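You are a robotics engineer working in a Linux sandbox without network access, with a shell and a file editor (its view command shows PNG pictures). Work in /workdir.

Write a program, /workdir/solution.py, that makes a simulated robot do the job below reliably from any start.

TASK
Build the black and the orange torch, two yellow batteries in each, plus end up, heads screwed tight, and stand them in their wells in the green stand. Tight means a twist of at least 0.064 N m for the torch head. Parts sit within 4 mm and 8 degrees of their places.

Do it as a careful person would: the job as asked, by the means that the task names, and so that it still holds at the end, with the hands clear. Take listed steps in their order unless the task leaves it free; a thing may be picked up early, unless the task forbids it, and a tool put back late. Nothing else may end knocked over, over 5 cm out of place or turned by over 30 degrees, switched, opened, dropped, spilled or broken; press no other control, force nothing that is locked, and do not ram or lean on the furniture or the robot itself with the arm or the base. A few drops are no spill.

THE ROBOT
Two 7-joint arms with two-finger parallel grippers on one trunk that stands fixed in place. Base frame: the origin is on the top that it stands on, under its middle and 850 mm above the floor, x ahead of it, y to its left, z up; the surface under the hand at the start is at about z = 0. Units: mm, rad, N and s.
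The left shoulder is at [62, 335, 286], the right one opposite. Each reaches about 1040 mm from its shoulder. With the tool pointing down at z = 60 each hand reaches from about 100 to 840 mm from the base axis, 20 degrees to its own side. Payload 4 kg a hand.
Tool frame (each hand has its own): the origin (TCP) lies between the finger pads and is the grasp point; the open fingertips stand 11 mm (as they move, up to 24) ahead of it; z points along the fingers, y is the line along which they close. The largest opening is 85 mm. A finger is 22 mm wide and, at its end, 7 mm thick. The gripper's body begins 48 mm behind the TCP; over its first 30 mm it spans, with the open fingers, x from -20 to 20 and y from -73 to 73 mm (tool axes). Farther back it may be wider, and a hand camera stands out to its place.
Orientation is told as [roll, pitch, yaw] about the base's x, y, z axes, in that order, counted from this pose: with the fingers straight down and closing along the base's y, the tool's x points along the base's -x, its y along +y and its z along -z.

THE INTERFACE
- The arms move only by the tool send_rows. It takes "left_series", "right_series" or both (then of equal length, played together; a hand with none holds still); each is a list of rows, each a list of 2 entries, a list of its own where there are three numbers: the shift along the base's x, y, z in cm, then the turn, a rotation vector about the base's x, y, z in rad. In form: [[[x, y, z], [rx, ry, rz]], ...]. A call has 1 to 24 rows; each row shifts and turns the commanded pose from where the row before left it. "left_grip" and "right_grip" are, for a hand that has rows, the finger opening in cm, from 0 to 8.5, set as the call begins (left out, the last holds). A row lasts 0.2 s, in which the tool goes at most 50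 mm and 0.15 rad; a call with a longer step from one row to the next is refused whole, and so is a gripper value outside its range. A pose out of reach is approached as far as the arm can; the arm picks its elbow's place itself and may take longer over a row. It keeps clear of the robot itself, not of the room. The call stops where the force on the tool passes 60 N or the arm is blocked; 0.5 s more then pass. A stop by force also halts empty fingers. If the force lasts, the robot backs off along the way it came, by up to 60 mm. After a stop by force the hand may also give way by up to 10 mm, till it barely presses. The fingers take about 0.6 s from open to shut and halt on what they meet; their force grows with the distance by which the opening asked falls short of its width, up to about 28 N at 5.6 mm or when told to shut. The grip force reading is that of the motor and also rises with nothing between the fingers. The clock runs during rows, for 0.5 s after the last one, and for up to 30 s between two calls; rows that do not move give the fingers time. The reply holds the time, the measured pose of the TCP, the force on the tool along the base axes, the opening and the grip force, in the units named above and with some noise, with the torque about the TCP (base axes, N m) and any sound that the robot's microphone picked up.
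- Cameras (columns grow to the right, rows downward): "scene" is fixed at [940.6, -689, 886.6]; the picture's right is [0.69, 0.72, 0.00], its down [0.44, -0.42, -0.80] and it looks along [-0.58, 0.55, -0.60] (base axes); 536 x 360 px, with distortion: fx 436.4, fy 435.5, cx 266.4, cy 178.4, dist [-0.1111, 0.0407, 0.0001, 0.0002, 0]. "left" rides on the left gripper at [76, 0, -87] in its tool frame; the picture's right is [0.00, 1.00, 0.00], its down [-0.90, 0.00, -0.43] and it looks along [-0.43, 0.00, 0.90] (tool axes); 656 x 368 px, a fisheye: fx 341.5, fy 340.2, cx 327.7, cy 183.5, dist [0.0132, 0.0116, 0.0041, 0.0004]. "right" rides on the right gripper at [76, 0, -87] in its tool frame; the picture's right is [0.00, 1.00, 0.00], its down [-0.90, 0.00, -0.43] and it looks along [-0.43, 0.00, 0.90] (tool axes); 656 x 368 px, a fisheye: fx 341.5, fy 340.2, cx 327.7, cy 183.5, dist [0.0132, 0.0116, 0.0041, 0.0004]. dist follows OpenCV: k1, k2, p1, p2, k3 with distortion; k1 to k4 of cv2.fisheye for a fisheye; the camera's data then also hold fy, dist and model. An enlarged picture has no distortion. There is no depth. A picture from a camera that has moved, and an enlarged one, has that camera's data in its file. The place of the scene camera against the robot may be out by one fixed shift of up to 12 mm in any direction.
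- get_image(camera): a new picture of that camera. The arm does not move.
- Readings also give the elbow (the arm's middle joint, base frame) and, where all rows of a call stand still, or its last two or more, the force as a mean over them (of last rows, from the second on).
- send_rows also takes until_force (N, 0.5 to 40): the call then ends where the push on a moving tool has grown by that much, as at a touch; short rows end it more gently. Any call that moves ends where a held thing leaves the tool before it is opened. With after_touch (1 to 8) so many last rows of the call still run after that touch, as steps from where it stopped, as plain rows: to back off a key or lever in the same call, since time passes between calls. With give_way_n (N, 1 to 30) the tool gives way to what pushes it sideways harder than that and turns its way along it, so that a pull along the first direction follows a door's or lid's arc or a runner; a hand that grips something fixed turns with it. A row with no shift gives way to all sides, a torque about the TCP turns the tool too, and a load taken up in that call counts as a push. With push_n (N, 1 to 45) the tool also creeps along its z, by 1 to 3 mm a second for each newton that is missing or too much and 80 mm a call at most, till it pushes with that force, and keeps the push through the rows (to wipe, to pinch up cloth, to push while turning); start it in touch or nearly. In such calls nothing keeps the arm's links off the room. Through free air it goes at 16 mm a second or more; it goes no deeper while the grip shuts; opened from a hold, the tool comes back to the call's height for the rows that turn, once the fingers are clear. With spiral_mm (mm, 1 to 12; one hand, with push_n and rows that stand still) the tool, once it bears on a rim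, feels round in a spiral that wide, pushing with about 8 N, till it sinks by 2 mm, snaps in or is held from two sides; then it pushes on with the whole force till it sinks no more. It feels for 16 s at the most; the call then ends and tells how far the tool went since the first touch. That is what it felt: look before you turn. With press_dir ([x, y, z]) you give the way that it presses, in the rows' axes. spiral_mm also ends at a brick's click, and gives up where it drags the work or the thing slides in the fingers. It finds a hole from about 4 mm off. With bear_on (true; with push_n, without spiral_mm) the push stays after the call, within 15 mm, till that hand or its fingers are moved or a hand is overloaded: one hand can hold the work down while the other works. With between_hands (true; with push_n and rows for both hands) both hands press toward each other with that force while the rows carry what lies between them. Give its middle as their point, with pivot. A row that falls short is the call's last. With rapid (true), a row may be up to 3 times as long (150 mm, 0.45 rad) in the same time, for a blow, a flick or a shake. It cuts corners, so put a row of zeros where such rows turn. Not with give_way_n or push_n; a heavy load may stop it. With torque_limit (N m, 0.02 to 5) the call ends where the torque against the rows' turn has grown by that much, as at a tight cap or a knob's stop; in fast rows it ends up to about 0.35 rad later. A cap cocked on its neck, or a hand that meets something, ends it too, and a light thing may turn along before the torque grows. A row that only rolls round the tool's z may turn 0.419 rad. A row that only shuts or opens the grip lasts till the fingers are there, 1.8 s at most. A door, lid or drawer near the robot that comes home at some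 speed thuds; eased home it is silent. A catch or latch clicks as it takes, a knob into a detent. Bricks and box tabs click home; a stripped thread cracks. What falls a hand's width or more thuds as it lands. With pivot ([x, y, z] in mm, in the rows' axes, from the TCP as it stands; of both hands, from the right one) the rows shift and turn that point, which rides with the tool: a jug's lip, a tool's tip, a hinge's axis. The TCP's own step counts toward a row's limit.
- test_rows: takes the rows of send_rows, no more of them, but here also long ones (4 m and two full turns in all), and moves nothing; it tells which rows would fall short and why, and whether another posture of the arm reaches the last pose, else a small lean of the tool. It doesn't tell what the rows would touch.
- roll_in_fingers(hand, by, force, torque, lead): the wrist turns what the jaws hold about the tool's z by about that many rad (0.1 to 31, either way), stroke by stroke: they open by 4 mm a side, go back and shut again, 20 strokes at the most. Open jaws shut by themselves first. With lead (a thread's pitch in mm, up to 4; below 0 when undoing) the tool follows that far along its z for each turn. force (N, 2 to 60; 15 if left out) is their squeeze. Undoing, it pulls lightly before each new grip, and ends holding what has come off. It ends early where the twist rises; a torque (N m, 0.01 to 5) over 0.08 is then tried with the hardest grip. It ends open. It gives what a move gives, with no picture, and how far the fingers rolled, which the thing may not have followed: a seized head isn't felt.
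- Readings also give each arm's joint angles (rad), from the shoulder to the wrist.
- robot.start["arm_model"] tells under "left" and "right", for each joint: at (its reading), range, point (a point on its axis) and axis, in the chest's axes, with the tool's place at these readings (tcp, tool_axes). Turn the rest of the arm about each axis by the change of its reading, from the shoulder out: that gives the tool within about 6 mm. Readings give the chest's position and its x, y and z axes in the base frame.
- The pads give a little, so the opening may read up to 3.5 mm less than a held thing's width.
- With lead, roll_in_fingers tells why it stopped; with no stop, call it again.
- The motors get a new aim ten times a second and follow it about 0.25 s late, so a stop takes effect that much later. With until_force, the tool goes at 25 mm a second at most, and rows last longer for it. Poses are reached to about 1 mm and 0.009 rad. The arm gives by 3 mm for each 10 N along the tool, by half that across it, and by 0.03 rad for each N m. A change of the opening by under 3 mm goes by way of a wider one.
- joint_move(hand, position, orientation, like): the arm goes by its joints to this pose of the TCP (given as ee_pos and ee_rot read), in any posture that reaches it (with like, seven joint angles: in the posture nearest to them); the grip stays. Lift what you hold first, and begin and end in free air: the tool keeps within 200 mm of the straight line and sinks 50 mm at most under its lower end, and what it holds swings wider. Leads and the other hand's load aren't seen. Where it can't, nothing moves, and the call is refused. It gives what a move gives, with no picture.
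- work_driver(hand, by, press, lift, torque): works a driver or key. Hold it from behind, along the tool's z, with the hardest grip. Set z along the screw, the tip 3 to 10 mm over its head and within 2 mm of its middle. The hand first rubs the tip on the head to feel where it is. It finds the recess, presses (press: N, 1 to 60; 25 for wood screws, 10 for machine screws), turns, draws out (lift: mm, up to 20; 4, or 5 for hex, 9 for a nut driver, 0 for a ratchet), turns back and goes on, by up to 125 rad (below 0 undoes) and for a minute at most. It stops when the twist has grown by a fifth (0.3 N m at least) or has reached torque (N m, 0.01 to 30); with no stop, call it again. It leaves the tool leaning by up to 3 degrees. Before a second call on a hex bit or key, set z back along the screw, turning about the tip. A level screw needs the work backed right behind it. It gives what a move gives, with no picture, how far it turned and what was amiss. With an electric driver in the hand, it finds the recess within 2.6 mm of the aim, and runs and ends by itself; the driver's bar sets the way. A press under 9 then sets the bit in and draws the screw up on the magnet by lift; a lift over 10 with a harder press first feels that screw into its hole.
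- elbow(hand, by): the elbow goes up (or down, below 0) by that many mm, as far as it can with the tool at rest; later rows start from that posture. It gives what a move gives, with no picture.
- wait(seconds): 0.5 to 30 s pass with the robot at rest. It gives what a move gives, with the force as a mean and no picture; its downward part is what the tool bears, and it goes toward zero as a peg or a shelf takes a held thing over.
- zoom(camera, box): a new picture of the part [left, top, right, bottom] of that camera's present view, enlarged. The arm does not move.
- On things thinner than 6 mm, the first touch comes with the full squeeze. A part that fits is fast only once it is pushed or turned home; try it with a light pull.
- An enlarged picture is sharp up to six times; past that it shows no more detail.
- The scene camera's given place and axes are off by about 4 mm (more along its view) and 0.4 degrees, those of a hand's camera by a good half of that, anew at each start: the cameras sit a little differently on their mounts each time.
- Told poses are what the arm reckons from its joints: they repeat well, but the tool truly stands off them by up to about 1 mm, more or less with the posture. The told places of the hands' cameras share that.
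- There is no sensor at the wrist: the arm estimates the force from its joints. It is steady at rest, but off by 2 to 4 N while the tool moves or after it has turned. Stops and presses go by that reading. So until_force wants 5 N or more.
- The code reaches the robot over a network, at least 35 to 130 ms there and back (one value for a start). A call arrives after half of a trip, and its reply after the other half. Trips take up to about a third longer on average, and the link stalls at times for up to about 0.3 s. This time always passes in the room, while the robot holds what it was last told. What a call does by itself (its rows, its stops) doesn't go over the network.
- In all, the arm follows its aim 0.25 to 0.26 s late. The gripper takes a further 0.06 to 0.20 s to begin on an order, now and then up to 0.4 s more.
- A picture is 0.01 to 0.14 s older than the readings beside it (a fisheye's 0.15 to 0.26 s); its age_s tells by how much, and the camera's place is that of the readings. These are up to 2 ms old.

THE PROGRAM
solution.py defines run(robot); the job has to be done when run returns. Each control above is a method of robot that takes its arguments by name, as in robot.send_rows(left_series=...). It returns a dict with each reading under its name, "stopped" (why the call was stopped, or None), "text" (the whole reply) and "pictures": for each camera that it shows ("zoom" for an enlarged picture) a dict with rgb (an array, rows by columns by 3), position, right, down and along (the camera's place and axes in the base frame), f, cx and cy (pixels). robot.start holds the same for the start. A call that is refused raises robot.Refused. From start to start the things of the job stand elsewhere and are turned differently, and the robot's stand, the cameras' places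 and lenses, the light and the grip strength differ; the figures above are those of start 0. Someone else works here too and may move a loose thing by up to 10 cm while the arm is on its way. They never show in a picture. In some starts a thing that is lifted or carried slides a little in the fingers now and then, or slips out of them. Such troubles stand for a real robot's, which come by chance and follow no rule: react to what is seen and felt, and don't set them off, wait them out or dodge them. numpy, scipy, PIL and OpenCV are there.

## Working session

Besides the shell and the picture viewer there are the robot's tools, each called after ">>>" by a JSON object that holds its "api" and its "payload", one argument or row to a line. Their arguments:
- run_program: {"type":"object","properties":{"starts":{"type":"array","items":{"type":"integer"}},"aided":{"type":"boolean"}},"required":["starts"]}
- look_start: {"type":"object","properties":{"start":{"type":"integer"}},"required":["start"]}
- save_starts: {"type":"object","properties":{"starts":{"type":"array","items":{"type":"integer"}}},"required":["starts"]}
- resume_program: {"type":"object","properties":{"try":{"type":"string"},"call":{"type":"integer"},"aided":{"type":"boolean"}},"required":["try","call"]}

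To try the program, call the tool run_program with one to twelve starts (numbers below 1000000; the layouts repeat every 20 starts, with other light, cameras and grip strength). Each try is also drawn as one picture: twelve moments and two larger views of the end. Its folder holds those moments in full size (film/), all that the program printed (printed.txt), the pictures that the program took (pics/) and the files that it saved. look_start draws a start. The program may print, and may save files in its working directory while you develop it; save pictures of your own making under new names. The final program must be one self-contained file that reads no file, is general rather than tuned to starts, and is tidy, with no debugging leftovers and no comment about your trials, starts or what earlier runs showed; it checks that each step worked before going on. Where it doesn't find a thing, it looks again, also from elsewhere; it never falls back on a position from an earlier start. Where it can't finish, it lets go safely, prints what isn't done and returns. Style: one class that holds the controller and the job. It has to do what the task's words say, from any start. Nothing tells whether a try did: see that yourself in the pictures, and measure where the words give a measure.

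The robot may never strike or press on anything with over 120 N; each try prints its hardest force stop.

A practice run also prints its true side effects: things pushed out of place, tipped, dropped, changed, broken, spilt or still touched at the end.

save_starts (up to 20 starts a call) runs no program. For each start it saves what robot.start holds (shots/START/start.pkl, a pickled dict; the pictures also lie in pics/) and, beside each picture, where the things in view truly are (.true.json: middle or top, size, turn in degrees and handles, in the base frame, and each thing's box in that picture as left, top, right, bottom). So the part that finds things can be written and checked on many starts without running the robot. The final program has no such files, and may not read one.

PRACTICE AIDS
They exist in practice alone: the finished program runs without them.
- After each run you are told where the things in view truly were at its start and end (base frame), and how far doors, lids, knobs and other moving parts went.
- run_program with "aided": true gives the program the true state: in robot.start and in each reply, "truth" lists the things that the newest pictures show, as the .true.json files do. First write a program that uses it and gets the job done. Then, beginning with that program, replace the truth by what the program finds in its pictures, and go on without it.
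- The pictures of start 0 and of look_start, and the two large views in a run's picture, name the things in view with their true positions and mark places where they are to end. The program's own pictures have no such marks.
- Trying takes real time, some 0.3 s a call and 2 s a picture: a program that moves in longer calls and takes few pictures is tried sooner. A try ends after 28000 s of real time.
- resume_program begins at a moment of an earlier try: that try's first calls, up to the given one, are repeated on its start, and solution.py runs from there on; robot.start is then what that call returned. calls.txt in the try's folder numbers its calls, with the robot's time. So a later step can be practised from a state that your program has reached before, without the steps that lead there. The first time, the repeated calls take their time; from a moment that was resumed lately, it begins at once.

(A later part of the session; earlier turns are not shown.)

```bash
cd /workdir && sed -n 700,1100p final.py
```

```text
            self.camera[hand] = dict(view, eye=(view['eye'] - self.position(hand)) @ tool, axes=tool.T @ view['axes'])
        self.camera['scene'] = self.make_view('scene', robot.start['pictures']['scene'])

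    # Readings

    def call(self, control, **arguments):
        try:
            reply = getattr(self.robot, control)(**arguments)
        except self.robot.Refused as refusal:
            raise Trouble(f'{control} was refused: {refusal}') from None
        self.state = {**self.state, **reply}
        return reply

    def position(self, hand):
        return np.array(self.state[hand + '_ee_pos'], float)

    def axes(self, hand):
        return Rotation.from_euler('xyz', self.state[hand + '_ee_rot']).as_matrix() @ TOOL_DOWN

    def opening(self, hand):
        return self.state[hand + '_grip_width']

    def load(self, hand):
        """The part in the hand, where it now is."""
        return self.hold[hand].carried(self.position(hand), self.axes(hand))

    def by_top(self, hand):
        hold = self.hold[hand]
        return norm(hold.top) < norm(hold.foot) and not hold.by_ends

    def holder(self, part):
        return next((hand for hand in HANDS if self.held[hand] is part), None)

    # Pictures

    def lens_at(self, hand, position, axes):
        """What the hand's camera would be at this pose of the tool, on which it rides."""
        mount = self.camera[hand]
        return dict(mount, tcp=position, tool=axes, opening=self.opening(hand), eye=position + axes @ mount['eye'],
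                    axes=axes @ mount['axes'])

    def lens(self, camera):
        if camera in HANDS:
            return self.lens_at(camera, self.position(camera), self.axes(camera))
        return self.camera[camera]

    def make_view(self, camera, picture):
        view = dict(picture, planes=colour_planes(picture['rgb']))
        if camera in HANDS:
            lens = self.lens(camera)
            return dict(view, **{name: lens[name] for name in ('tcp', 'tool', 'opening', 'eye', 'axes')})
        axes = Rotation.from_matrix(np.column_stack([picture[k] for k in ('right', 'down', 'along')])).as_matrix()
        return dict(view, eye=np.array(picture['position'], float), axes=axes)

    def picture(self, camera):
        return self.make_view(camera, self.call('get_image', camera=camera)['pictures'][camera])

    def close_up(self, camera, points, margin):
        """An enlarged picture of what lies within margin (mm) of the points."""
        lens, points = self.lens(camera), np.reshape(points, (-1, 3))
        size = np.array(lens['rgb'].shape[1::-1])
        pixels, spare = project(lens, points), margin * pixels_per_mm(lens, points)[:, None]
        low, high = np.clip([(pixels - spare).min(axis=0), (pixels + spare).max(axis=0)], 0, size)
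        half = np.clip(max(high - low) / 2, size[0] / 12, size[1] / 2 - 1)
        middle = np.clip((low + high) / 2, half, size - half - 1)
        box = [int(v) for v in (*(middle - half), *(middle + half))]
        return self.make_view(camera, self.call('zoom', camera=camera, box=box)['pictures']['zoom'])

    # Reach and clearance

    def posture(self, hand, position, along):
        """Elbow, wrist and forearm direction, elbow up, for TCP positions and tool directions."""
        upper, fore, tool = self.links
        wrist = position - tool * along
        span = wrist - self.shoulder[hand]
        length = norm(span)[..., None]
        ahead = (upper ** 2 - fore ** 2 + length ** 2) / (2 * length)
        rise = np.sqrt(np.maximum(upper ** 2 - ahead ** 2, 0))
        elbow = self.shoulder[hand] + ahead * unit(span) + rise * across(UP, unit(span))
        return elbow, wrist, unit(wrist - elbow)

    def roll(self, hand, position, axes):
        """The angle of the last joint at this pose; it is zero where the camera faces away from the arm."""
        along = axes[..., 2]
        return angle_about(along, self.posture(hand, position, along)[2], axes[..., 0])

    def present_roll(self, hand):
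        roll = self.roll(hand, self.position(hand), self.axes(hand))
        joint = self.roll_sign[hand] * self.state[hand + '_joint angles'][6]
        return roll + 2 * np.pi * np.round((joint - roll) / (2 * np.pi))

    def rolled(self, hand, position, along, roll):
        """The tool's axes for a direction and an angle of the last joint."""
        zero = across(self.posture(hand, position, along)[2], along)
        roll = np.asarray(roll)[..., None]
        return frame(along, np.cos(roll) * zero + np.sin(roll) * np.cross(along, zero))

    def planned_joints(self, hand):
        """The joint angles with which the arm would have its elbow up at the present pose."""
        position, along, sign = self.position(hand), self.axes(hand)[:, 2], self.roll_sign[hand]
        elbow, wrist, fore = self.posture(hand, position, along)
        upper, out = unit(elbow - self.shoulder[hand]), across(wrist - self.shoulder[hand], UP)
        twist = angle_about(fore, np.cross(upper, fore), np.cross(fore, along))
        return np.array([-sign * np.arctan2(out[1], out[0]), np.arctan2(upper @ out, upper[2]), 0, angle(upper, fore),
                         sign * twist, angle(fore, along), sign * self.present_roll(hand)])

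    def reach_margin(self, hand, position, axes):
        """How far (roughly in mm) the poses are from the limits of the shoulder, the elbow and the wrist."""
        along = axes[..., 2]
        elbow, wrist, fore = self.posture(hand, position, along)
        span = wrist - self.shoulder[hand]
        length, bend = norm(span), angle(fore, along)
        twist = angle(np.cross(elbow - self.shoulder[hand], fore), np.cross(fore, along))
        return np.min([length - 252, self.links[0] + self.links[1] - 18 - length, 200 * (1.98 - bend),
                       200 * (bend - 0.3), 200 * (1.9 - twist), norm(span[..., :2]) - 110,
                       200 * (2.4 - np.abs(np.arctan2(span[..., 1], span[..., 0])))], axis=0)

    def in_reach(self, hand, position, axes, margin=4.0):
        pose = hand, position, axes
        return (self.reach_margin(*pose) > margin) & (np.abs(self.roll(*pose)) < ROLL_LIMIT)

    def arm_spheres(self, hand, position, axes, opening, elbow=None):
        """Spheres (..., n, 4) that cover the hand and, as the last ones, the arm's links at these poses."""
        planned, wrist, _ = self.posture(hand, position, axes[..., 2])
        joints = np.stack(np.broadcast_arrays(wrist, planned if elbow is None else elbow, self.shoulder[hand]), axis=-2)
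        centres = ARM[:, :3] @ joints
        links = np.concatenate([centres, np.broadcast_to(ARM[:, 3:], centres.shape[:-1] + (1,))], axis=-1)
        return np.concatenate([placed(hand_spheres(opening), position, axes), links], axis=-2)

    def loose_spheres(self, ignore=()):
        return [part.spheres() for part in self.parts
                if part.top is not None and part not in ignore and not self.holder(part)]

    def bystanders(self, point):
        """The spheres of the loose parts, but for those of a part at this point."""
        return [spheres for spheres in self.loose_spheres() if sphere_gaps(np.append(point, 10)[None], spheres) > 0]

    def clearance(self, hand, position, axes, opening, ignore=(), load=None, other_arm=False):
        """The least gap from the arm, and from a load (a part in the tool frame), to all else."""
        spheres = self.arm_spheres(hand, position, axes, opening)
        gap = box_gaps(spheres[..., :-len(ARM), :], MOUNTS)
        if load:
            spheres = np.concatenate([spheres, placed(load.spheres(), position, axes)], axis=-2)
        gap = np.min([gap, box_gaps(spheres, self.boxes), (spheres[..., 2] - spheres[..., 3]).min(axis=-1)], axis=0)
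        things = self.loose_spheres(ignore)
        if other_arm:
            other = OTHER[hand]
            arm = self.arm_spheres(other, self.position(other), self.axes(other), self.opening(other),
                                   np.array(self.state[other + '_elbow']))
            things.append(arm + [0, 0, 0, 15])
        return np.minimum(gap, sphere_gaps(spheres, np.concatenate(things))) if things else gap

    def room(self, hand, positions, axes, opening, ignore=(), load=None):
        """The clearance at each of the poses; -inf where one is out of reach."""
        gaps, able = np.full(len(positions), -np.inf), self.in_reach(hand, positions, axes)
        if able.any():
            gaps[able] = self.clearance(hand, positions[able], axes[able], opening, ignore, load)
        return gaps

    def strain(self, hand, positions, axes):
        """A cost for poses near the limits of the arm's reach."""
        return (3 * np.maximum(0, 1 - self.reach_margin(hand, positions, axes) / 40)
                + 2 * np.maximum(0, np.abs(self.roll(hand, positions, axes)) - 2.2))

    def effort(self, hand, positions, axes):
        """A cost of getting to these poses, by which to choose between otherwise equal ones."""
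        return (self.strain(hand, positions, axes) + norm(positions - self.position(hand)) / 600
                + (hand in self.parked) + 0.2 * np.abs(self.roll(hand, positions, axes) - self.present_roll(hand)))

    # Moves

    def play(self, hand, positions, axes, **options):
        """Sends the rows that lead through these poses. Returns why the robot stopped, or None."""
        self.parked.discard(hand)
        positions = np.vstack([self.position(hand), positions])
        axes = np.concatenate([self.axes(hand)[None], axes])
        turns = Rotation.from_matrix(axes[1:] @ np.swapaxes(axes[:-1], 1, 2)).as_rotvec()
        rows = np.stack([np.diff(positions, axis=0) / 10, turns], axis=1).tolist()
        for first in range(0, len(rows), 24):
            stopped = self.call('send_rows', **{hand + '_series': rows[first:first + 24]}, **options)['stopped']
            self.check_hold(hand)
            if stopped:
                return stopped
        return None

    def line(self, hand, position, axes=None, step=30.0, **options):
        """Moves straight to a pose. Returns why the robot stopped, or None."""
        start, begin = self.position(hand), self.axes(hand)
        rotation = np.zeros(3) if axes is None else Rotation.from_matrix(axes @ begin.T).as_rotvec()
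        count = int(max(norm(position - start) / step, norm(rotation) / 0.12)) + 1
        shares = np.arange(1, count + 1)[:, None] / count
        return self.play(hand, start + shares * (position - start), turn(shares * rotation) @ begin, **options)

    def move(self, hand, position, axes=None, step=30.0):
        """Moves straight to a pose, which nothing should hinder."""
        stopped = self.line(hand, position, axes, step)
        if stopped:
            raise Trouble(f'the {hand} arm was stopped: {stopped}')

    def shift(self, hand, by, step=30.0):
        self.move(hand, self.position(hand) + by, step=step)

    def settle(self, hand, position, axes, along):
        """Moves straight to a pose and works off what is left of the error across a direction."""
        self.move(hand, position, axes)
        for _ in range(2):
            miss = aside(position - self.position(hand), along)
            if norm(miss) < 0.45 and angle(self.axes(hand)[:, 2], axes[:, 2]) < 0.007:
                break
            self.move(hand, self.position(hand) + 0.7 * miss, axes)

    def grip(self, hand, opening):
        if abs(opening - self.opening(hand)) > 2:
            self.call('send_rows', **{hand + '_series': [STILL], hand + '_grip': min(opening, 85.0) / 10})

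    def release(self, hand, extra=16.0):
        hold, self.held[hand], self.hold[hand] = self.hold[hand], None, None
        self.grip(hand, hold.widths[1] + extra)

    def check_hold(self, hand):
        """Raises if what the hand held has left it."""
        part = self.held[hand]
        if part and (self.opening(hand) < min(self.hold[hand].widths[0], 33) - 7
                     or 'left the tool' in str(self.state['stopped'])):
            middle = self.load(hand).middle
            if part.top is None or norm(aside(middle - part.middle, part.axis)) > 15:
                part.lose(middle)
            self.release(hand, 0)
            self.call('wait', seconds=2)
            raise Trouble(f'the {part} slipped from the {hand} hand')

    def course(self, hand, corners, along, roll):
        """Poses close together along the corners; the tool turns on the way between the second and the last but one."""
        begin, first = self.axes(hand), self.present_roll(hand)
        legs = norm(np.diff(corners, axis=0))
        tilt = unit(np.cross(begin[:, 2], along)) * angle(begin[:, 2], along)
        turning = abs(roll - first) + norm(tilt)
        middle = legs[1:-1] + 1e-6
        costs = np.concatenate([legs[:1], middle * max(1, 200 * turning / middle.sum()), legs[-1:]]) + 1e-6
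        marks = np.concatenate([[0], np.cumsum(costs)])
        at = np.concatenate([np.linspace(a, b, int((b - a) / 18) + 2)[1:] for a, b in zip(marks, marks[1:])])
        positions = np.column_stack([np.interp(at, marks, corners[:, k]) for k in range(3)])
        shares = np.interp(at, marks[[1, -2]], [0, 1])
        return positions, self.rolled(hand, positions, turn(np.outer(shares, tilt)) @ begin[:, 2],
                                      first + shares * (roll - first))

    def passage(self, hand, position, axes):
        """A test of which poses on the way to this one are in reach and leave a gap; near its ends less will do."""
        def gaps(*poses):
            return self.clearance(hand, *poses, self.opening(hand), load=self.hold[hand], other_arm=True)

        ends = np.array([self.position(hand), position]), np.array([self.axes(hand), axes])
        end_gaps, end_margins = gaps(*ends), self.reach_margin(hand, *ends)

        def passable(positions, turned, gap):
            away = norm(positions[:, None] - ends[0])
            good = self.reach_margin(hand, positions, turned) >= (end_margins - 5 + 0.1 * away).min(axis=1, initial=0)
            least_gap = (end_gaps - 1.5 + 0.12 * np.maximum(away - 60, 0)).min(axis=1, initial=gap)
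            return good & (gaps(positions, turned) >= least_gap)

        return passable

    def route(self, hand, position, axes):
        """The shortest of some plain ways to a pose that is in reach and clear all along, or None."""
        start, roll, passable = self.position(hand), self.roll(hand, position, axes), self.passage(hand, position, axes)
        ways = []
        for lift in (0, 35, 70, 110, 160, 220, 290, 370):
            level = min(start[2], position[2]) + lift
            ends = [np.append(p[:2], max(p[2], level)) for p in (start, position)]
            height = max(ends[0][2], ends[1][2])
            detours = [[]] + [[[x, y, height]] for x in (180, 270, 360)
                              for y in (start[1], position[1], (start[1] + position[1]) / 2, 0.0)]
            detours += [[[x, start[1], height], [x, position[1], height]] for x in (200, 290, 370)]
            ways += [np.array([start, ends[0], *detour, ends[1], position]) for detour in detours]
        ways.sort(key=lambda way: norm(np.diff(way, axis=0)).sum() + 40 * len(way))
        courses = (self.course(hand, way, axes[:, 2], roll) + (gap,) for gap in (25, 12) for way in ways)
        return next((course[:2] for course in courses if passable(*course).all()), None)

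    def winding_route(self, hand, position, axes):
        """A way to a pose, found by growing random branches from both its ends until two meet; or None.

        A state on it is the position, and the tool's direction and roll scaled to lengths.
        """
        passable, scale = self.passage(hand, position, axes), 200

        def poses(states):
            return states[:, :3], self.rolled(hand, states[:, :3], unit(states[:, 3:6]), states[:, 6] / scale)

        def stretch(first, last):
            states = np.linspace(first, last, int(norm(last - first) / 14) + 2)[1:]
            good = (norm(states[:, 3:6]) > 0.75 * scale) & passable(*poses(states), 15)
            return states[:np.argmin(np.append(good, False))], good.all()

        def grow(tree, target):
            branch = min(tree, key=lambda branch: norm(branch[-1] - target))
            states, whole = stretch(branch[-1], target)
            if len(states):
                tree.append(branch + [states[-1 if whole else len(states) * 2 // 3]])
            return whole

        trees = ([[np.r_[self.position(hand), scale * self.axes(hand)[:, 2], scale * self.present_roll(hand)]]],
                 [[np.r_[position, scale * axes[:, 2], scale * self.roll(hand, position, axes)]]])
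        for count in range(800):
            tree, other = trees[count % 2], trees[1 - count % 2]
            target = self.random.uniform([130, -450, 150, -1, -1, -1, -ROLL_LIMIT],
                                         [480, 450, 450, 1, 1, 0, ROLL_LIMIT])
            target = np.r_[target[:3], scale * unit(target[3:6]), scale * target[6]]
            if count % 8 < 4:
                tip = tree[-1][-1]
                target = tip + (target - tip) * 0.3 * (self.random.random(7) < 0.4) + np.r_[60 * UP, np.zeros(4)]
            grow(tree, target)
            if grow(other, tree[-1][-1]):
                corners, way = trees[0][-1] + trees[1][-1][-2::-1], []
                while len(corners) > 1:
                    far = next((k for k in range(len(corners) - 1, 1, -1) if stretch(corners[0], corners[k])[1]), 1)
                    way.append(np.linspace(corners[0], corners[far], int(norm(corners[far] - corners[0]) / 14) + 2)[1:])
                    corners = corners[far:]
                return poses(np.concatenate(way))
        return None

    def sway(self, hand, joints):
        """The tool's poses while the joints go to these angles, at which it stands as it does now."""
        model, shares = self.robot.start['arm_model'][hand], np.linspace(0, 1, 15)[:, None]
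        angles = (1 - shares) * self.state[hand + '_joint angles'] + shares * joints - model['at']
        positions, axes = np.array(model['tcp']), np.eye(3)
        for joint in reversed(range(7)):
            point, rotation = model['point'][joint], turn(np.outer(angles[:, joint], model['axis'][joint]))
            positions, axes = point + dot(rotation, (positions - point)[..., None, :]), rotation @ axes
        positions += self.position(hand) - (1 - shares) * positions[0] - shares * positions[-1]
        return positions, axes @ axes[0].T @ self.axes(hand)

    def straighten(self, hand):
        """Brings the elbow up again where it has drifted aside, if the tool has room to sway as it does so."""
        position, axes, joints = self.position(hand), self.axes(hand), self.planned_joints(hand)
        drift = np.abs(joints - self.state[hand + '_joint angles']).max()
        if drift < 0.35 or not self.in_reach(hand, position, axes, 0):
            return
        way = self.sway(hand, joints)
        gaps = self.clearance(hand, *way, self.opening(hand), load=self.hold[hand], other_arm=True)
        if gaps.min() > 8 + 0.3 * norm(way[0] - position).max():
            try:
                self.call('joint_move', hand=hand, position=position.tolist(), like=joints.tolist(),
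                          orientation=Rotation.from_matrix(axes @ TOOL_DOWN).as_euler('xyz').tolist())
            except Trouble as trouble:
                print(trouble)
            self.check_hold(hand)

    def follow(self, hand, positions, axes):
        """Plays a course of close poses in rows of a safe length, as far as the arm keeps to it."""
        positions = np.vstack([self.position(hand), positions])
        turns = Rotation.from_matrix(np.concatenate([self.axes(hand)[None], axes]))
        steps = np.maximum(norm(np.diff(positions, axis=0)) / (32 if self.held[hand] else 44),
                           (turns[1:] * turns[:-1].inv()).magnitude() / 0.135) + 1e-6
        marks = np.concatenate([[0], np.cumsum(steps)])
        count = int(marks[-1] + 1) + 1
        weights = np.minimum(1, (np.minimum(np.arange(count), np.arange(count)[::-1]) + 1) / 2)
        at = np.minimum(np.cumsum(weights) / weights.sum(), 1) * marks[-1]
        self.straighten(hand)
        for stretch in np.array_split(at, count // 11 + 1):
            places = np.column_stack([np.interp(stretch, marks, positions[:, k]) for k in range(3)])
            stopped = self.play(hand, places, Slerp(marks, turns)(stretch).as_matrix())
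            if stopped:
                raise Trouble(f'the {hand} arm was stopped: {stopped}')
            self.straighten(hand)
            if norm(places[-1] - self.position(hand)) > 6:
                return

    def go(self, hand, positions, axes, costs=None):
        """Takes the hand by a clear way to a pose, or to the cheapest of several that it can get to."""
        positions, axes = np.reshape(positions, (-1, 3)), np.reshape(axes, (-1, 3, 3))
        costs = np.zeros(1) if costs is None else costs
        goals = np.argsort(costs)[:min(5, np.isfinite(costs).sum())]
        plans = [(index, self.route) for index in goals] + [(index, self.winding_route) for index in goals[:2]]
        for index, planner in plans:
            for _ in range(3):
                way = planner(hand, positions[index], axes[index])
                if way is None:
                    break
                self.follow(hand, *way)
                turned = Rotation.from_matrix(axes[index] @ self.axes(hand).T).magnitude()
                if norm(positions[index] - self.position(hand)) < 4 and turned < 0.03:
                    return index
        raise Trouble(f'no clear way for the {hand} arm')

    def park(self, hand):
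        """Takes a hand out of the other's way, to its own side."""
        if hand not in self.parked:
            places = np.array([[x, SIDE[hand] * 580, z] for x in (280.0, 350.0) for z in (300.0, 360.0)])
            along = np.tile(-UP, (len(places), 1))
            axes = self.rolled(hand, places, along, np.full(len(places), np.clip(self.present_roll(hand), -2, 2)))
            self.go(hand, places, axes, np.arange(len(places)))
            self.parked.add(hand)

    def vantage(self, point, directions, distance):
        """Takes a camera to look at a point from one of these directions, past all else. Returns its hand."""
        lines = point + directions[:, None] * np.arange(30, distance, 8)[:, None]
        lines = np.pad(lines, ((0, 0), (0, 0), (0, 1)))
        gaps = [box_gaps(lines, self.boxes)] + [sphere_gaps(lines, spheres) for spheres in self.bystanders(point)]
        screened = np.clip(1 - np.min(gaps, axis=0) / 16, 0, 1.5)
        options = []
        for hand in (hand for hand in HANDS if not self.held[hand]):
```

>>> {"api": "run_program", "payload": {
  "starts": [140,141,142,143,144,145,146,147,148,149,150,151]
}}

```text
start 140: the program ran to its end; ended at 571 s after 331 calls; force stops 0; side effects: none; picture: runs/031_start140/film.png
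truly, at the start (base frame, mm): torch barrel middle [338.0, 270.0, 162.0], turned -81.0 degrees; long life battery middle [493.0, 229.0, 25.0], turned -31.0 degrees; long life battery middle [284.0, -174.0, 25.0], turned -2.0 degrees; torch barrel middle [287.0, -124.0, 61.0], turned -67.0 degrees; long life battery middle [71.0, -133.0, 25.0], turned 52.0 degrees; long life battery middle [157.0, 161.0, 25.0], turned 106.0 degrees; torch head middle [323.0, 177.0, 51.0], turned -90.0 degrees; torch head middle [207.0, -97.0, 15.0], turned -87.0 degrees; inspection lamp switch middle [475.0, -98.0, 441.0], turned to -18.0 degrees (shut -18.0, open 18.0); black torch switch middle [320.0, 265.0, 181.0], slid to -0.0 (shut 0.0, open 7.0); torch head middle [500.0, -308.0, 135.0], turned -82.0 degrees; torch head middle [500.0, -373.0, 135.0], turned -102.0 degrees; blue torch switch middle [481.0, -310.0, 87.0], slid to 0.0 (shut 0.0, open 7.0); optical fibre middle [372.0, 274.0, 97.0]; torch middle [499.0, -308.0, 69.0], turned -82.0 degrees; optical fibre middle [309.0, 309.0, 106.0]
truly, at the end (base frame, mm): torch barrel middle [395.0, -184.0, 67.0], turned -105.0 degrees; long life battery middle [396.0, -185.0, 47.0], turned -71.0 degrees; long life battery middle [395.0, -268.0, 47.0], turned 74.0 degrees; torch barrel middle [396.0, -267.0, 67.0], turned -135.0 degrees; long life battery middle [395.0, -268.0, 97.0], turned 53.0 degrees; long life battery middle [396.0, -185.0, 97.0], turned 132.0 degrees; torch head middle [395.0, -184.0, 133.0], turned -142.0 degrees; torch head middle [396.0, -267.0, 133.0], turned -93.0 degrees; tester contact slider middle [230.0, -477.0, 40.0], slid to 30.0 (shut 0.0, open 30.0); torch head middle [500.0, -438.0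, 135.0], turned -87.0 degrees; battery test button middle [192.0, -470.0, 26.0], slid to -0.0 (shut 0.0, open 3.0); blackened torch bulb middle [365.0, -450.0, 19.0], turned -90.0 degrees; acrylic post middle [95.0, 566.0, 39.0], turned -90.0 degrees; green torch switch middle [481.0, -439.0, 87.0], slid to 0.0 (shut 0.0, open 7.0); acrylic post middle [95.0, 614.0, 39.0], turned -90.0 degrees; battery tester middle [217.0, -435.0, 24.0], turned -90.0 degrees
truly, parts that move: inspection lamp switch turns from -18 (shut) to 18 (open) degrees: -18 at the start, -18 to -18 on the way, -18 at the end; black torch switch slides from 0 (shut) to 7 (open) mm: -0 at the start, -0 to -0 on the way, -0 at the end; blue torch switch slides from 0 (shut) to 7 (open) mm: 0 at the start, 0 to 0 on the way, 0 at the end; sprung fixture plate slides from 0 (shut) to 4 (open) mm: -0 at the start, -0 to 0.5 on the way, -0 at the end; orange torch switch slides from 0 (shut) to 7 (open) mm: 0 at the start, 0 to 0 on the way, 0 at the end; limit switch roller lever turns from 0 (shut) to 9 (open) degrees: -0 at the start, -0 to 0.6 on the way, -0 at the end; red torch switch slides from 0 (shut) to 7 (open) mm: 0 at the start, 0 to 0 on the way, 0 at the end; tester contact slider slides from 0 (shut) to 30 (open) mm: 30 at the start, 30 to 30 on the way, 30 at the end
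Both torches are built and stand in their wells.

start 141: the program ran to its end; ended at 591 s after 322 calls; force stops 0; side effects: none; picture: runs/031_start141/film.png
truly, at the start (base frame, mm): torch barrel middle [388.0, 171.0, 162.0], turned -81.0 degrees; long life battery middle [272.0, -200.0, 25.0], turned 123.0 degrees; long life battery middle [205.0, -276.0, 25.0], turned 170.0 degrees; torch barrel middle [188.0, -91.0, 61.0], turned 55.0 degrees; long life battery middle [261.0, 125.0, 25.0], turned -134.0 degrees; long life battery middle [217.0, -198.0, 25.0], turned -85.0 degrees; torch head middle [373.0, 77.0, 51.0], turned -90.0 degrees; torch head middle [330.0, -262.0, 15.0], turned -65.0 degrees; inspection lamp switch middle [525.0, -198.0, 441.0], turned to -18.0 degrees (shut -18.0, open 18.0); black torch switch middle [370.0, 165.0, 181.0], slid to -0.0 (shut 0.0, open 7.0); optical fibre middle [422.0, 174.0, 97.0]; optical fibre middle [358.0, 209.0, 106.0]; sprung fixture plate middle [374.0, 145.0, 57.0], slid to -0.0 (shut 0.0, open 4.0); torch head middle [550.0, -408.0, 135.0], turned -82.0 degrees; limit switch roller lever middle [343.0, 16.0, 26.0], turned to -0.0 degrees (shut 0.0, open 9.0); blue torch switch middle [531.0, -410.0, 87.0], slid to 0.0 (shut 0.0, open 7.0)
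truly, at the end (base frame, mm): torch barrel middle [445.0, -283.0, 67.0], turned -135.0 degrees; long life battery middle [445.0, -284.0, 97.0], turned 95.0 degrees; long life battery middle [445.0, -367.0, 97.0], turned 141.0 degrees; torch barrel middle [446.0, -366.0, 67.0], turned -151.0 degrees; long life battery middle [445.0, -284.0, 47.0], turned -143.0 degrees; long life battery middle [445.0, -367.0, 47.0], turned -74.0 degrees; torch head middle [445.0, -283.0, 133.0], turned 139.0 degrees; torch head middle [446.0, -367.0, 133.0], turned -108.0 degrees; tester contact slider middle [280.0, -577.0, 40.0], slid to 30.0 (shut 0.0, open 30.0); battery test button middle [242.0, -570.0, 26.0], slid to -0.0 (shut 0.0, open 3.0); battery tester middle [268.0, -535.0, 24.0], turned -90.0 degrees; acrylic post middle [145.0, 514.0, 39.0], turned -90.0 degrees; blackened torch bulb middle [415.0, -550.0, 19.0], turned -90.0 degrees; torch head middle [550.0, -538.0, 135.0], turned -87.0 degrees; acrylic post middle [145.0, 466.0, 39.0], turned -90.0 degrees; torch bulb middle [415.0, -510.0, 19.0], turned -90.0 degrees
truly, parts that move: inspection lamp switch turns from -18 (shut) to 18 (open) degrees: -18 at the start, -18 to -18 on the way, -18 at the end; black torch switch slides from 0 (shut) to 7 (open) mm: -0 at the start, -0 to -0 on the way, -0 at the end; sprung fixture plate slides from 0 (shut) to 4 (open) mm: -0 at the start, -0 to 0.4 on the way, -0 at the end; limit switch roller lever turns from 0 (shut) to 9 (open) degrees: -0 at the start, -0 to 0.4 on the way, -0 at the end; blue torch switch slides from 0 (shut) to 7 (open) mm: 0 at the start, 0 to 0 on the way, 0 at the end; orange torch switch slides from 0 (shut) to 7 (open) mm: 0 at the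 start, 0 to 0 on the way, -0 at the end; tester contact slider slides from 0 (shut) to 30 (open) mm: 30 at the start, 30 to 30 on the way, 30 at the end; battery test button slides from 0 (shut) to 3 (open) mm: -0 at the start, -0 to -0 on the way, -0 at the end
Both torches are built and stand in their wells.

start 142: the program ran to its end; ended at 609 s after 344 calls; force stops 0; side effects: none; picture: runs/031_start142/film.png
truly, at the start (base frame, mm): torch barrel middle [388.0, 120.0, 162.0], turned -81.0 degrees; long life battery middle [209.0, -205.0, 25.0], turned 78.0 degrees; long life battery middle [401.0, -267.0, 25.0], turned -93.0 degrees; torch barrel middle [228.0, -124.0, 61.0], turned 7.0 degrees; long life battery middle [29.0, -126.0, 25.0], turned 64.0 degrees; long life battery middle [285.0, 50.0, 25.0], turned 89.0 degrees; torch head middle [373.0, 27.0, 51.0], turned -90.0 degrees; torch head middle [273.0, -277.0, 15.0], turned -61.0 degrees; torch head middle [550.0, -458.0, 135.0], turned -82.0 degrees; black torch switch middle [370.0, 115.0, 181.0], slid to -0.0 (shut 0.0, open 7.0); torch head middle [550.0, -523.0, 135.0], turned -102.0 degrees; blue torch switch middle [531.0, -460.0, 87.0], slid to 0.0 (shut 0.0, open 7.0); red torch switch middle [531.0, -519.0, 87.0], slid to 0.0 (shut 0.0, open 7.0); torch head middle [550.0, -588.0, 135.0], turned -87.0 degrees; torch middle [549.0, -458.0, 69.0], turned -82.0 degrees; optical fibre middle [422.0, 124.0, 97.0]
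truly, at the end (base frame, mm): torch barrel middle [446.0, -333.0, 67.0], turned -150.0 degrees; long life battery middle [445.0, -334.0, 97.0], turned 54.0 degrees; long life battery middle [445.0, -418.0, 47.0], turned -133.0 degrees; torch barrel middle [445.0, -417.0, 67.0], turned -151.0 degrees; long life battery middle [445.0, -418.0, 97.0], turned 40.0 degrees; torch head middle [446.0, -334.0, 133.0], turned 129.0 degrees; torch head middle [445.0, -417.0, 133.0], turned -95.0 degrees; tester contact slider middle [280.0, -627.0, 40.0], slid to 30.0 (shut 0.0, open 30.0); battery test button middle [242.0, -620.0, 26.0], slid to -0.0 (shut 0.0, open 3.0); battery tester middle [267.0, -585.0, 24.0], turned -90.0 degrees; rechargeable battery middle [295.0, -451.0, 29.0], turned -65.0 degrees; alkaline battery middle [243.0, -449.0, 29.0], turned -115.0 degrees; zinc carbon battery middle [347.0, -453.0, 29.0], turned -15.0 degrees; torch bulb middle [415.0, -560.0, 19.0], turned -90.0 degrees; blackened torch bulb middle [415.0, -600.0, 19.0], turned -90.0 degrees; torch head middle [550.0, -588.0, 135.0], turned -87.0 degrees
truly, parts that move: black torch switch slides from 0 (shut) to 7 (open) mm: -0 at the start, -0 to -0 on the way, -0 at the end; blue torch switch slides from 0 (shut) to 7 (open) mm: 0 at the start, 0 to 0 on the way, 0 at the end; red torch switch slides from 0 (shut) to 7 (open) mm: 0 at the start, 0 to 0 on the way, 0 at the end; orange torch switch slides from 0 (shut) to 7 (open) mm: 0 at the start, 0 to 0 on the way, -0 at the end; tester contact slider slides from 0 (shut) to 30 (open) mm: 30 at the start, 30 to 30 on the way, 30 at the end; battery test button slides from 0 (shut) to 3 (open) mm: -0 at the start, -0 to -0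 on the way, -0 at the end; sprung fixture plate slides from 0 (shut) to 4 (open) mm: -0 at the start, -0 to 0.3 on the way, -0 at the end; limit switch roller lever turns from 0 (shut) to 9 (open) degrees: -0 at the start, -0 to 0.2 on the way, -0 at the end
the left hand missed the yellow battery
the yellow battery is not where it was
Both torches are built and stand in their wells.

start 143: the program ran to its end; ended at 557 s after 312 calls; force stops 0; side effects: none; picture: runs/031_start143/film.png
truly, at the start (base frame, mm): torch barrel middle [338.0, 270.0, 162.0], turned -81.0 degrees; long life battery middle [119.0, -51.0, 25.0], turned 20.0 degrees; long life battery middle [215.0, 48.0, 25.0], turned 21.0 degrees; torch barrel middle [299.0, -130.0, 61.0], turned -44.0 degrees; long life battery middle [213.0, 200.0, 25.0], turned 135.0 degrees; long life battery middle [28.0, -136.0, 25.0], turned 139.0 degrees; torch head middle [323.0, 177.0, 51.0], turned -90.0 degrees; torch head middle [259.0, -57.0, 15.0], turned -81.0 degrees; optical fibre middle [350.0, 48.0, 60.0]; black torch switch middle [320.0, 265.0, 181.0], slid to -0.0 (shut 0.0, open 7.0); optical fibre middle [372.0, 274.0, 97.0]; optical fibre middle [309.0, 309.0, 106.0]; limit switch roller lever middle [293.0, 115.0, 26.0], turned to -0.0 degrees (shut 0.0, open 9.0); torch bulb middle [565.0, -43.0, 40.0], turned 160.0 degrees; torch head middle [500.0, -308.0, 135.0], turned -82.0 degrees; alkaline battery middle [297.0, -246.0, 29.0], turned -40.0 degrees
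truly, at the end (base frame, mm): torch barrel middle [396.0, -183.0, 67.0], turned -90.0 degrees; long life battery middle [395.0, -269.0, 47.0], turned 19.0 degrees; long life battery middle [397.0, -184.0, 97.0], turned 52.0 degrees; torch barrel middle [395.0, -268.0, 67.0], turned -135.0 degrees; long life battery middle [396.0, -184.0, 47.0], turned 132.0 degrees; long life battery middle [395.0, -269.0, 97.0], turned 149.0 degrees; torch head middle [396.0, -183.0, 133.0], turned -131.0 degrees; torch head middle [395.0, -268.0, 133.0], turned -86.0 degrees; tester contact slider middle [230.0, -477.0, 40.0], slid to 30.0 (shut 0.0, open 30.0); torch head middle [500.0, -438.0, 135.0], turned -87.0 degrees; battery test button middle [192.0, -470.0, 26.0], slid to -0.0 (shut 0.0, open 3.0); blackened torch bulb middle [365.0, -450.0, 19.0], turned -90.0 degrees; acrylic post middle [95.0, 566.0, 39.0], turned -90.0 degrees; acrylic post middle [95.0, 614.0, 39.0], turned -90.0 degrees; green torch switch middle [481.0, -439.0, 87.0], slid to 0.0 (shut 0.0, open 7.0); battery tester middle [217.0, -435.0, 24.0], turned -90.0 degrees
truly, parts that move: black torch switch slides from 0 (shut) to 7 (open) mm: -0 at the start, -0 to -0 on the way, -0 at the end; limit switch roller lever turns from 0 (shut) to 9 (open) degrees: -0 at the start, -0 to -0 on the way, -0 at the end; orange torch switch slides from 0 (shut) to 7 (open) mm: 0 at the start, 0 to 0 on the way, 0 at the end; blue torch switch slides from 0 (shut) to 7 (open) mm: 0 at the start, 0 to 0 on the way, 0 at the end; red torch switch slides from 0 (shut) to 7 (open) mm: 0 at the start, 0 to 0 on the way, 0 at the end; tester contact slider slides from 0 (shut) to 30 (open) mm: 30 at the start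, 30 to 30 on the way, 30 at the end; battery test button slides from 0 (shut) to 3 (open) mm: -0 at the start, -0 to -0 on the way, -0 at the end; green torch switch slides from 0 (shut) to 7 (open) mm: 0 at the start, 0 to 0 on the way, 0 at the end
Both torches are built and stand in their wells.

start 144: the program ran to its end; ended at 500 s after 301 calls; force stops 0; side effects: none; picture: runs/031_start144/film.png
truly, at the start (base frame, mm): torch barrel middle [388.0, 220.0, 162.0], turned -81.0 degrees; long life battery middle [276.0, 70.0, 25.0], turned -44.0 degrees; long life battery middle [247.0, -125.0, 25.0], turned 55.0 degrees; torch barrel middle [165.0, -126.0, 61.0], turned 114.0 degrees; long life battery middle [284.0, -70.0, 25.0], turned 7.0 degrees; long life battery middle [430.0, -152.0, 25.0], turned -62.0 degrees; torch head middle [373.0, 127.0, 51.0], turned -90.0 degrees; torch head middle [260.0, -195.0, 15.0], turned -99.0 degrees; inspection lamp switch middle [525.0, -148.0, 441.0], turned to -18.0 degrees (shut -18.0, open 18.0); black torch switch middle [370.0, 215.0, 181.0], slid to -0.0 (shut 0.0, open 7.0); optical fibre middle [422.0, 224.0, 97.0]; optical fibre middle [359.0, 259.0, 106.0]; orange torch switch middle [183.0, -119.0, 79.0], slid to 0.0 (shut 0.0, open 7.0); sprung fixture plate middle [374.0, 195.0, 57.0], slid to -0.0 (shut 0.0, open 4.0); rechargeable battery middle [295.0, -294.0, 29.0], turned -90.0 degrees; torch head middle [550.0, -358.0, 135.0], turned -82.0 degrees
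truly, at the end (base frame, mm): torch barrel middle [446.0, -233.0, 67.0], turned -91.0 degrees; long life battery middle [446.0, -234.0, 47.0], turned -51.0 degrees; long life battery middle [446.0, -318.0, 97.0], turned 60.0 degrees; torch barrel middle [445.0, -317.0, 67.0], turned -121.0 degrees; long life battery middle [447.0, -234.0, 97.0], turned 26.0 degrees; long life battery middle [446.0, -318.0, 47.0], turned -82.0 degrees; torch head middle [446.0, -233.0, 133.0], turned -128.0 degrees; torch head middle [446.0, -317.0, 133.0], turned -35.0 degrees; tester contact slider middle [280.0, -527.0, 40.0], slid to 30.0 (shut 0.0, open 30.0); battery test button middle [242.0, -520.0, 26.0], slid to -0.0 (shut 0.0, open 3.0); acrylic post middle [145.0, 564.0, 39.0], turned -90.0 degrees; battery tester middle [267.0, -485.0, 24.0], turned -90.0 degrees; acrylic post middle [145.0, 516.0, 39.0], turned -90.0 degrees; blackened torch bulb middle [415.0, -500.0, 19.0], turned -90.0 degrees; post holder middle [145.0, 540.0, 10.0], turned -90.0 degrees; torch head middle [550.0, -488.0, 135.0], turned -87.0 degrees
truly, parts that move: inspection lamp switch turns from -18 (shut) to 18 (open) degrees: -18 at the start, -18 to -18 on the way, -18 at the end; black torch switch slides from 0 (shut) to 7 (open) mm: -0 at the start, -0 to -0 on the way, -0 at the end; orange torch switch slides from 0 (shut) to 7 (open) mm: 0 at the start, 0 to 0 on the way, -0 at the end; sprung fixture plate slides from 0 (shut) to 4 (open) mm: -0 at the start, -0 to 0.1 on the way, -0 at the end; blue torch switch slides from 0 (shut) to 7 (open) mm: 0 at the start, 0 to 0 on the way, 0 at the end; red torch switch slides from 0 (shut) to 7 (open) mm: 0 at the start, 0 to 0 on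 the way, 0 at the end; tester contact slider slides from 0 (shut) to 30 (open) mm: 30 at the start, 30 to 30 on the way, 30 at the end; battery test button slides from 0 (shut) to 3 (open) mm: -0 at the start, -0 to -0 on the way, -0 at the end
Both torches are built and stand in their wells.

start 145: the program ran to its end; ended at 551 s after 321 calls; force stops 0; side effects: none; picture: runs/031_start145/film.png
truly, at the start (base frame, mm): torch barrel middle [338.0, 271.0, 162.0], turned -81.0 degrees; long life battery middle [172.0, -122.0, 25.0], turned -176.0 degrees; long life battery middle [244.0, -77.0, 25.0], turned 82.0 degrees; torch barrel middle [83.0, -67.0, 61.0], turned 130.0 degrees; long life battery middle [227.0, 125.0, 25.0], turned -79.0 degrees; long life battery middle [52.0, -186.0, 25.0], turned -12.0 degrees; torch head middle [323.0, 177.0, 51.0], turned -90.0 degrees; torch head middle [192.0, -17.0, 15.0], turned -39.0 degrees; inspection lamp switch middle [475.0, -98.0, 441.0], turned to -18.0 degrees (shut -18.0, open 18.0); black torch switch middle [320.0, 265.0, 181.0], slid to -0.0 (shut 0.0, open 7.0); optical fibre middle [372.0, 274.0, 97.0]; optical fibre middle [308.0, 309.0, 106.0]; torch head middle [500.0, -308.0, 135.0], turned -82.0 degrees; sprung fixture plate middle [324.0, 245.0, 57.0], slid to -0.0 (shut 0.0, open 4.0); torch head middle [500.0, -372.0, 135.0], turned -102.0 degrees; alkaline battery middle [297.0, -246.0, 29.0], turned -40.0 degrees
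truly, at the end (base frame, mm): torch barrel middle [395.0, -184.0, 67.0], turned -150.0 degrees; long life battery middle [395.0, -267.0, 47.0], turned -164.0 degrees; long life battery middle [394.0, -185.0, 97.0], turned 56.0 degrees; torch barrel middle [395.0, -266.0, 67.0], turned -134.0 degrees; long life battery middle [394.0, -185.0, 47.0], turned -145.0 degrees; long life battery middle [394.0, -267.0, 97.0], turned -9.0 degrees; torch head middle [395.0, -184.0, 133.0], turned 172.0 degrees; torch head middle [395.0, -266.0, 133.0], turned -66.0 degrees; tester contact slider middle [230.0, -477.0, 40.0], slid to 30.0 (shut 0.0, open 30.0); torch head middle [500.0, -438.0, 135.0], turned -87.0 degrees; battery test button middle [192.0, -470.0, 26.0], slid to -0.0 (shut 0.0, open 3.0); blackened torch bulb middle [365.0, -450.0, 19.0], turned -90.0 degrees; green torch switch middle [481.0, -439.0, 87.0], slid to 0.0 (shut 0.0, open 7.0); acrylic post middle [95.0, 566.0, 39.0], turned -90.0 degrees; acrylic post middle [95.0, 614.0, 39.0], turned -90.0 degrees; battery tester middle [218.0, -435.0, 24.0], turned -90.0 degrees
truly, parts that move: inspection lamp switch turns from -18 (shut) to 18 (open) degrees: -18 at the start, -18 to -18 on the way, -18 at the end; black torch switch slides from 0 (shut) to 7 (open) mm: -0 at the start, -0 to -0 on the way, -0 at the end; sprung fixture plate slides from 0 (shut) to 4 (open) mm: -0 at the start, -0 to -0 on the way, -0 at the end; orange torch switch slides from 0 (shut) to 7 (open) mm: 0 at the start, 0 to 0 on the way, -0 at the end; blue torch switch slides from 0 (shut) to 7 (open) mm: 0 at the start, 0 to 0 on the way, 0 at the end; red torch switch slides from 0 (shut) to 7 (open) mm: 0 at the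 start, 0 to 0 on the way, 0 at the end; tester contact slider slides from 0 (shut) to 30 (open) mm: 30 at the start, 30 to 30 on the way, 30 at the end; battery test button slides from 0 (shut) to 3 (open) mm: -0 at the start, -0 to -0 on the way, -0 at the end
Both torches are built and stand in their wells.

start 146: the program ran to its end; ended at 559 s after 313 calls; force stops 0; side effects: none; picture: runs/031_start146/film.png
truly, at the start (base frame, mm): torch barrel middle [338.0, 271.0, 162.0], turned -81.0 degrees; long life battery middle [57.0, -163.0, 25.0], turned 114.0 degrees; long life battery middle [302.0, -149.0, 25.0], turned 4.0 degrees; torch barrel middle [110.0, 34.0, 61.0], turned 146.0 degrees; long life battery middle [266.0, -29.0, 25.0], turned -51.0 degrees; long life battery middle [311.0, -96.0, 25.0], turned -18.0 degrees; torch head middle [323.0, 177.0, 51.0], turned -90.0 degrees; torch head middle [239.0, -112.0, 15.0], turned -76.0 degrees; black torch switch middle [320.0, 265.0, 181.0], slid to -0.0 (shut 0.0, open 7.0); torch head middle [500.0, -308.0, 135.0], turned -82.0 degrees; optical fibre middle [372.0, 274.0, 97.0]; torch head middle [500.0, -372.0, 135.0], turned -102.0 degrees; optical fibre middle [308.0, 309.0, 106.0]; blue torch switch middle [481.0, -310.0, 87.0], slid to 0.0 (shut 0.0, open 7.0); optical fibre middle [350.0, 48.0, 60.0]; sprung fixture plate middle [324.0, 245.0, 57.0], slid to -0.0 (shut 0.0, open 4.0)
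truly, at the end (base frame, mm): torch barrel middle [395.0, -183.0, 67.0], turned -104.0 degrees; long life battery middle [395.0, -268.0, 97.0], turned 135.0 degrees; long life battery middle [394.0, -268.0, 47.0], turned 30.0 degrees; torch barrel middle [394.0, -267.0, 67.0], turned -120.0 degrees; long life battery middle [396.0, -184.0, 47.0], turned -23.0 degrees; long life battery middle [396.0, -184.0, 97.0], turned -16.0 degrees; torch head middle [396.0, -183.0, 133.0], turned -142.0 degrees; torch head middle [395.0, -267.0, 133.0], turned -71.0 degrees; tester contact slider middle [230.0, -477.0, 40.0], slid to 30.0 (shut 0.0, open 30.0); torch head middle [500.0, -438.0, 135.0], turned -87.0 degrees; battery test button middle [192.0, -470.0, 26.0], slid to -0.0 (shut 0.0, open 3.0); blackened torch bulb middle [365.0, -450.0, 19.0], turned -90.0 degrees; green torch switch middle [481.0, -439.0, 87.0], slid to 0.0 (shut 0.0, open 7.0); acrylic post middle [95.0, 566.0, 39.0], turned -90.0 degrees; acrylic post middle [95.0, 614.0, 39.0], turned -90.0 degrees; battery tester middle [218.0, -435.0, 24.0], turned -90.0 degrees
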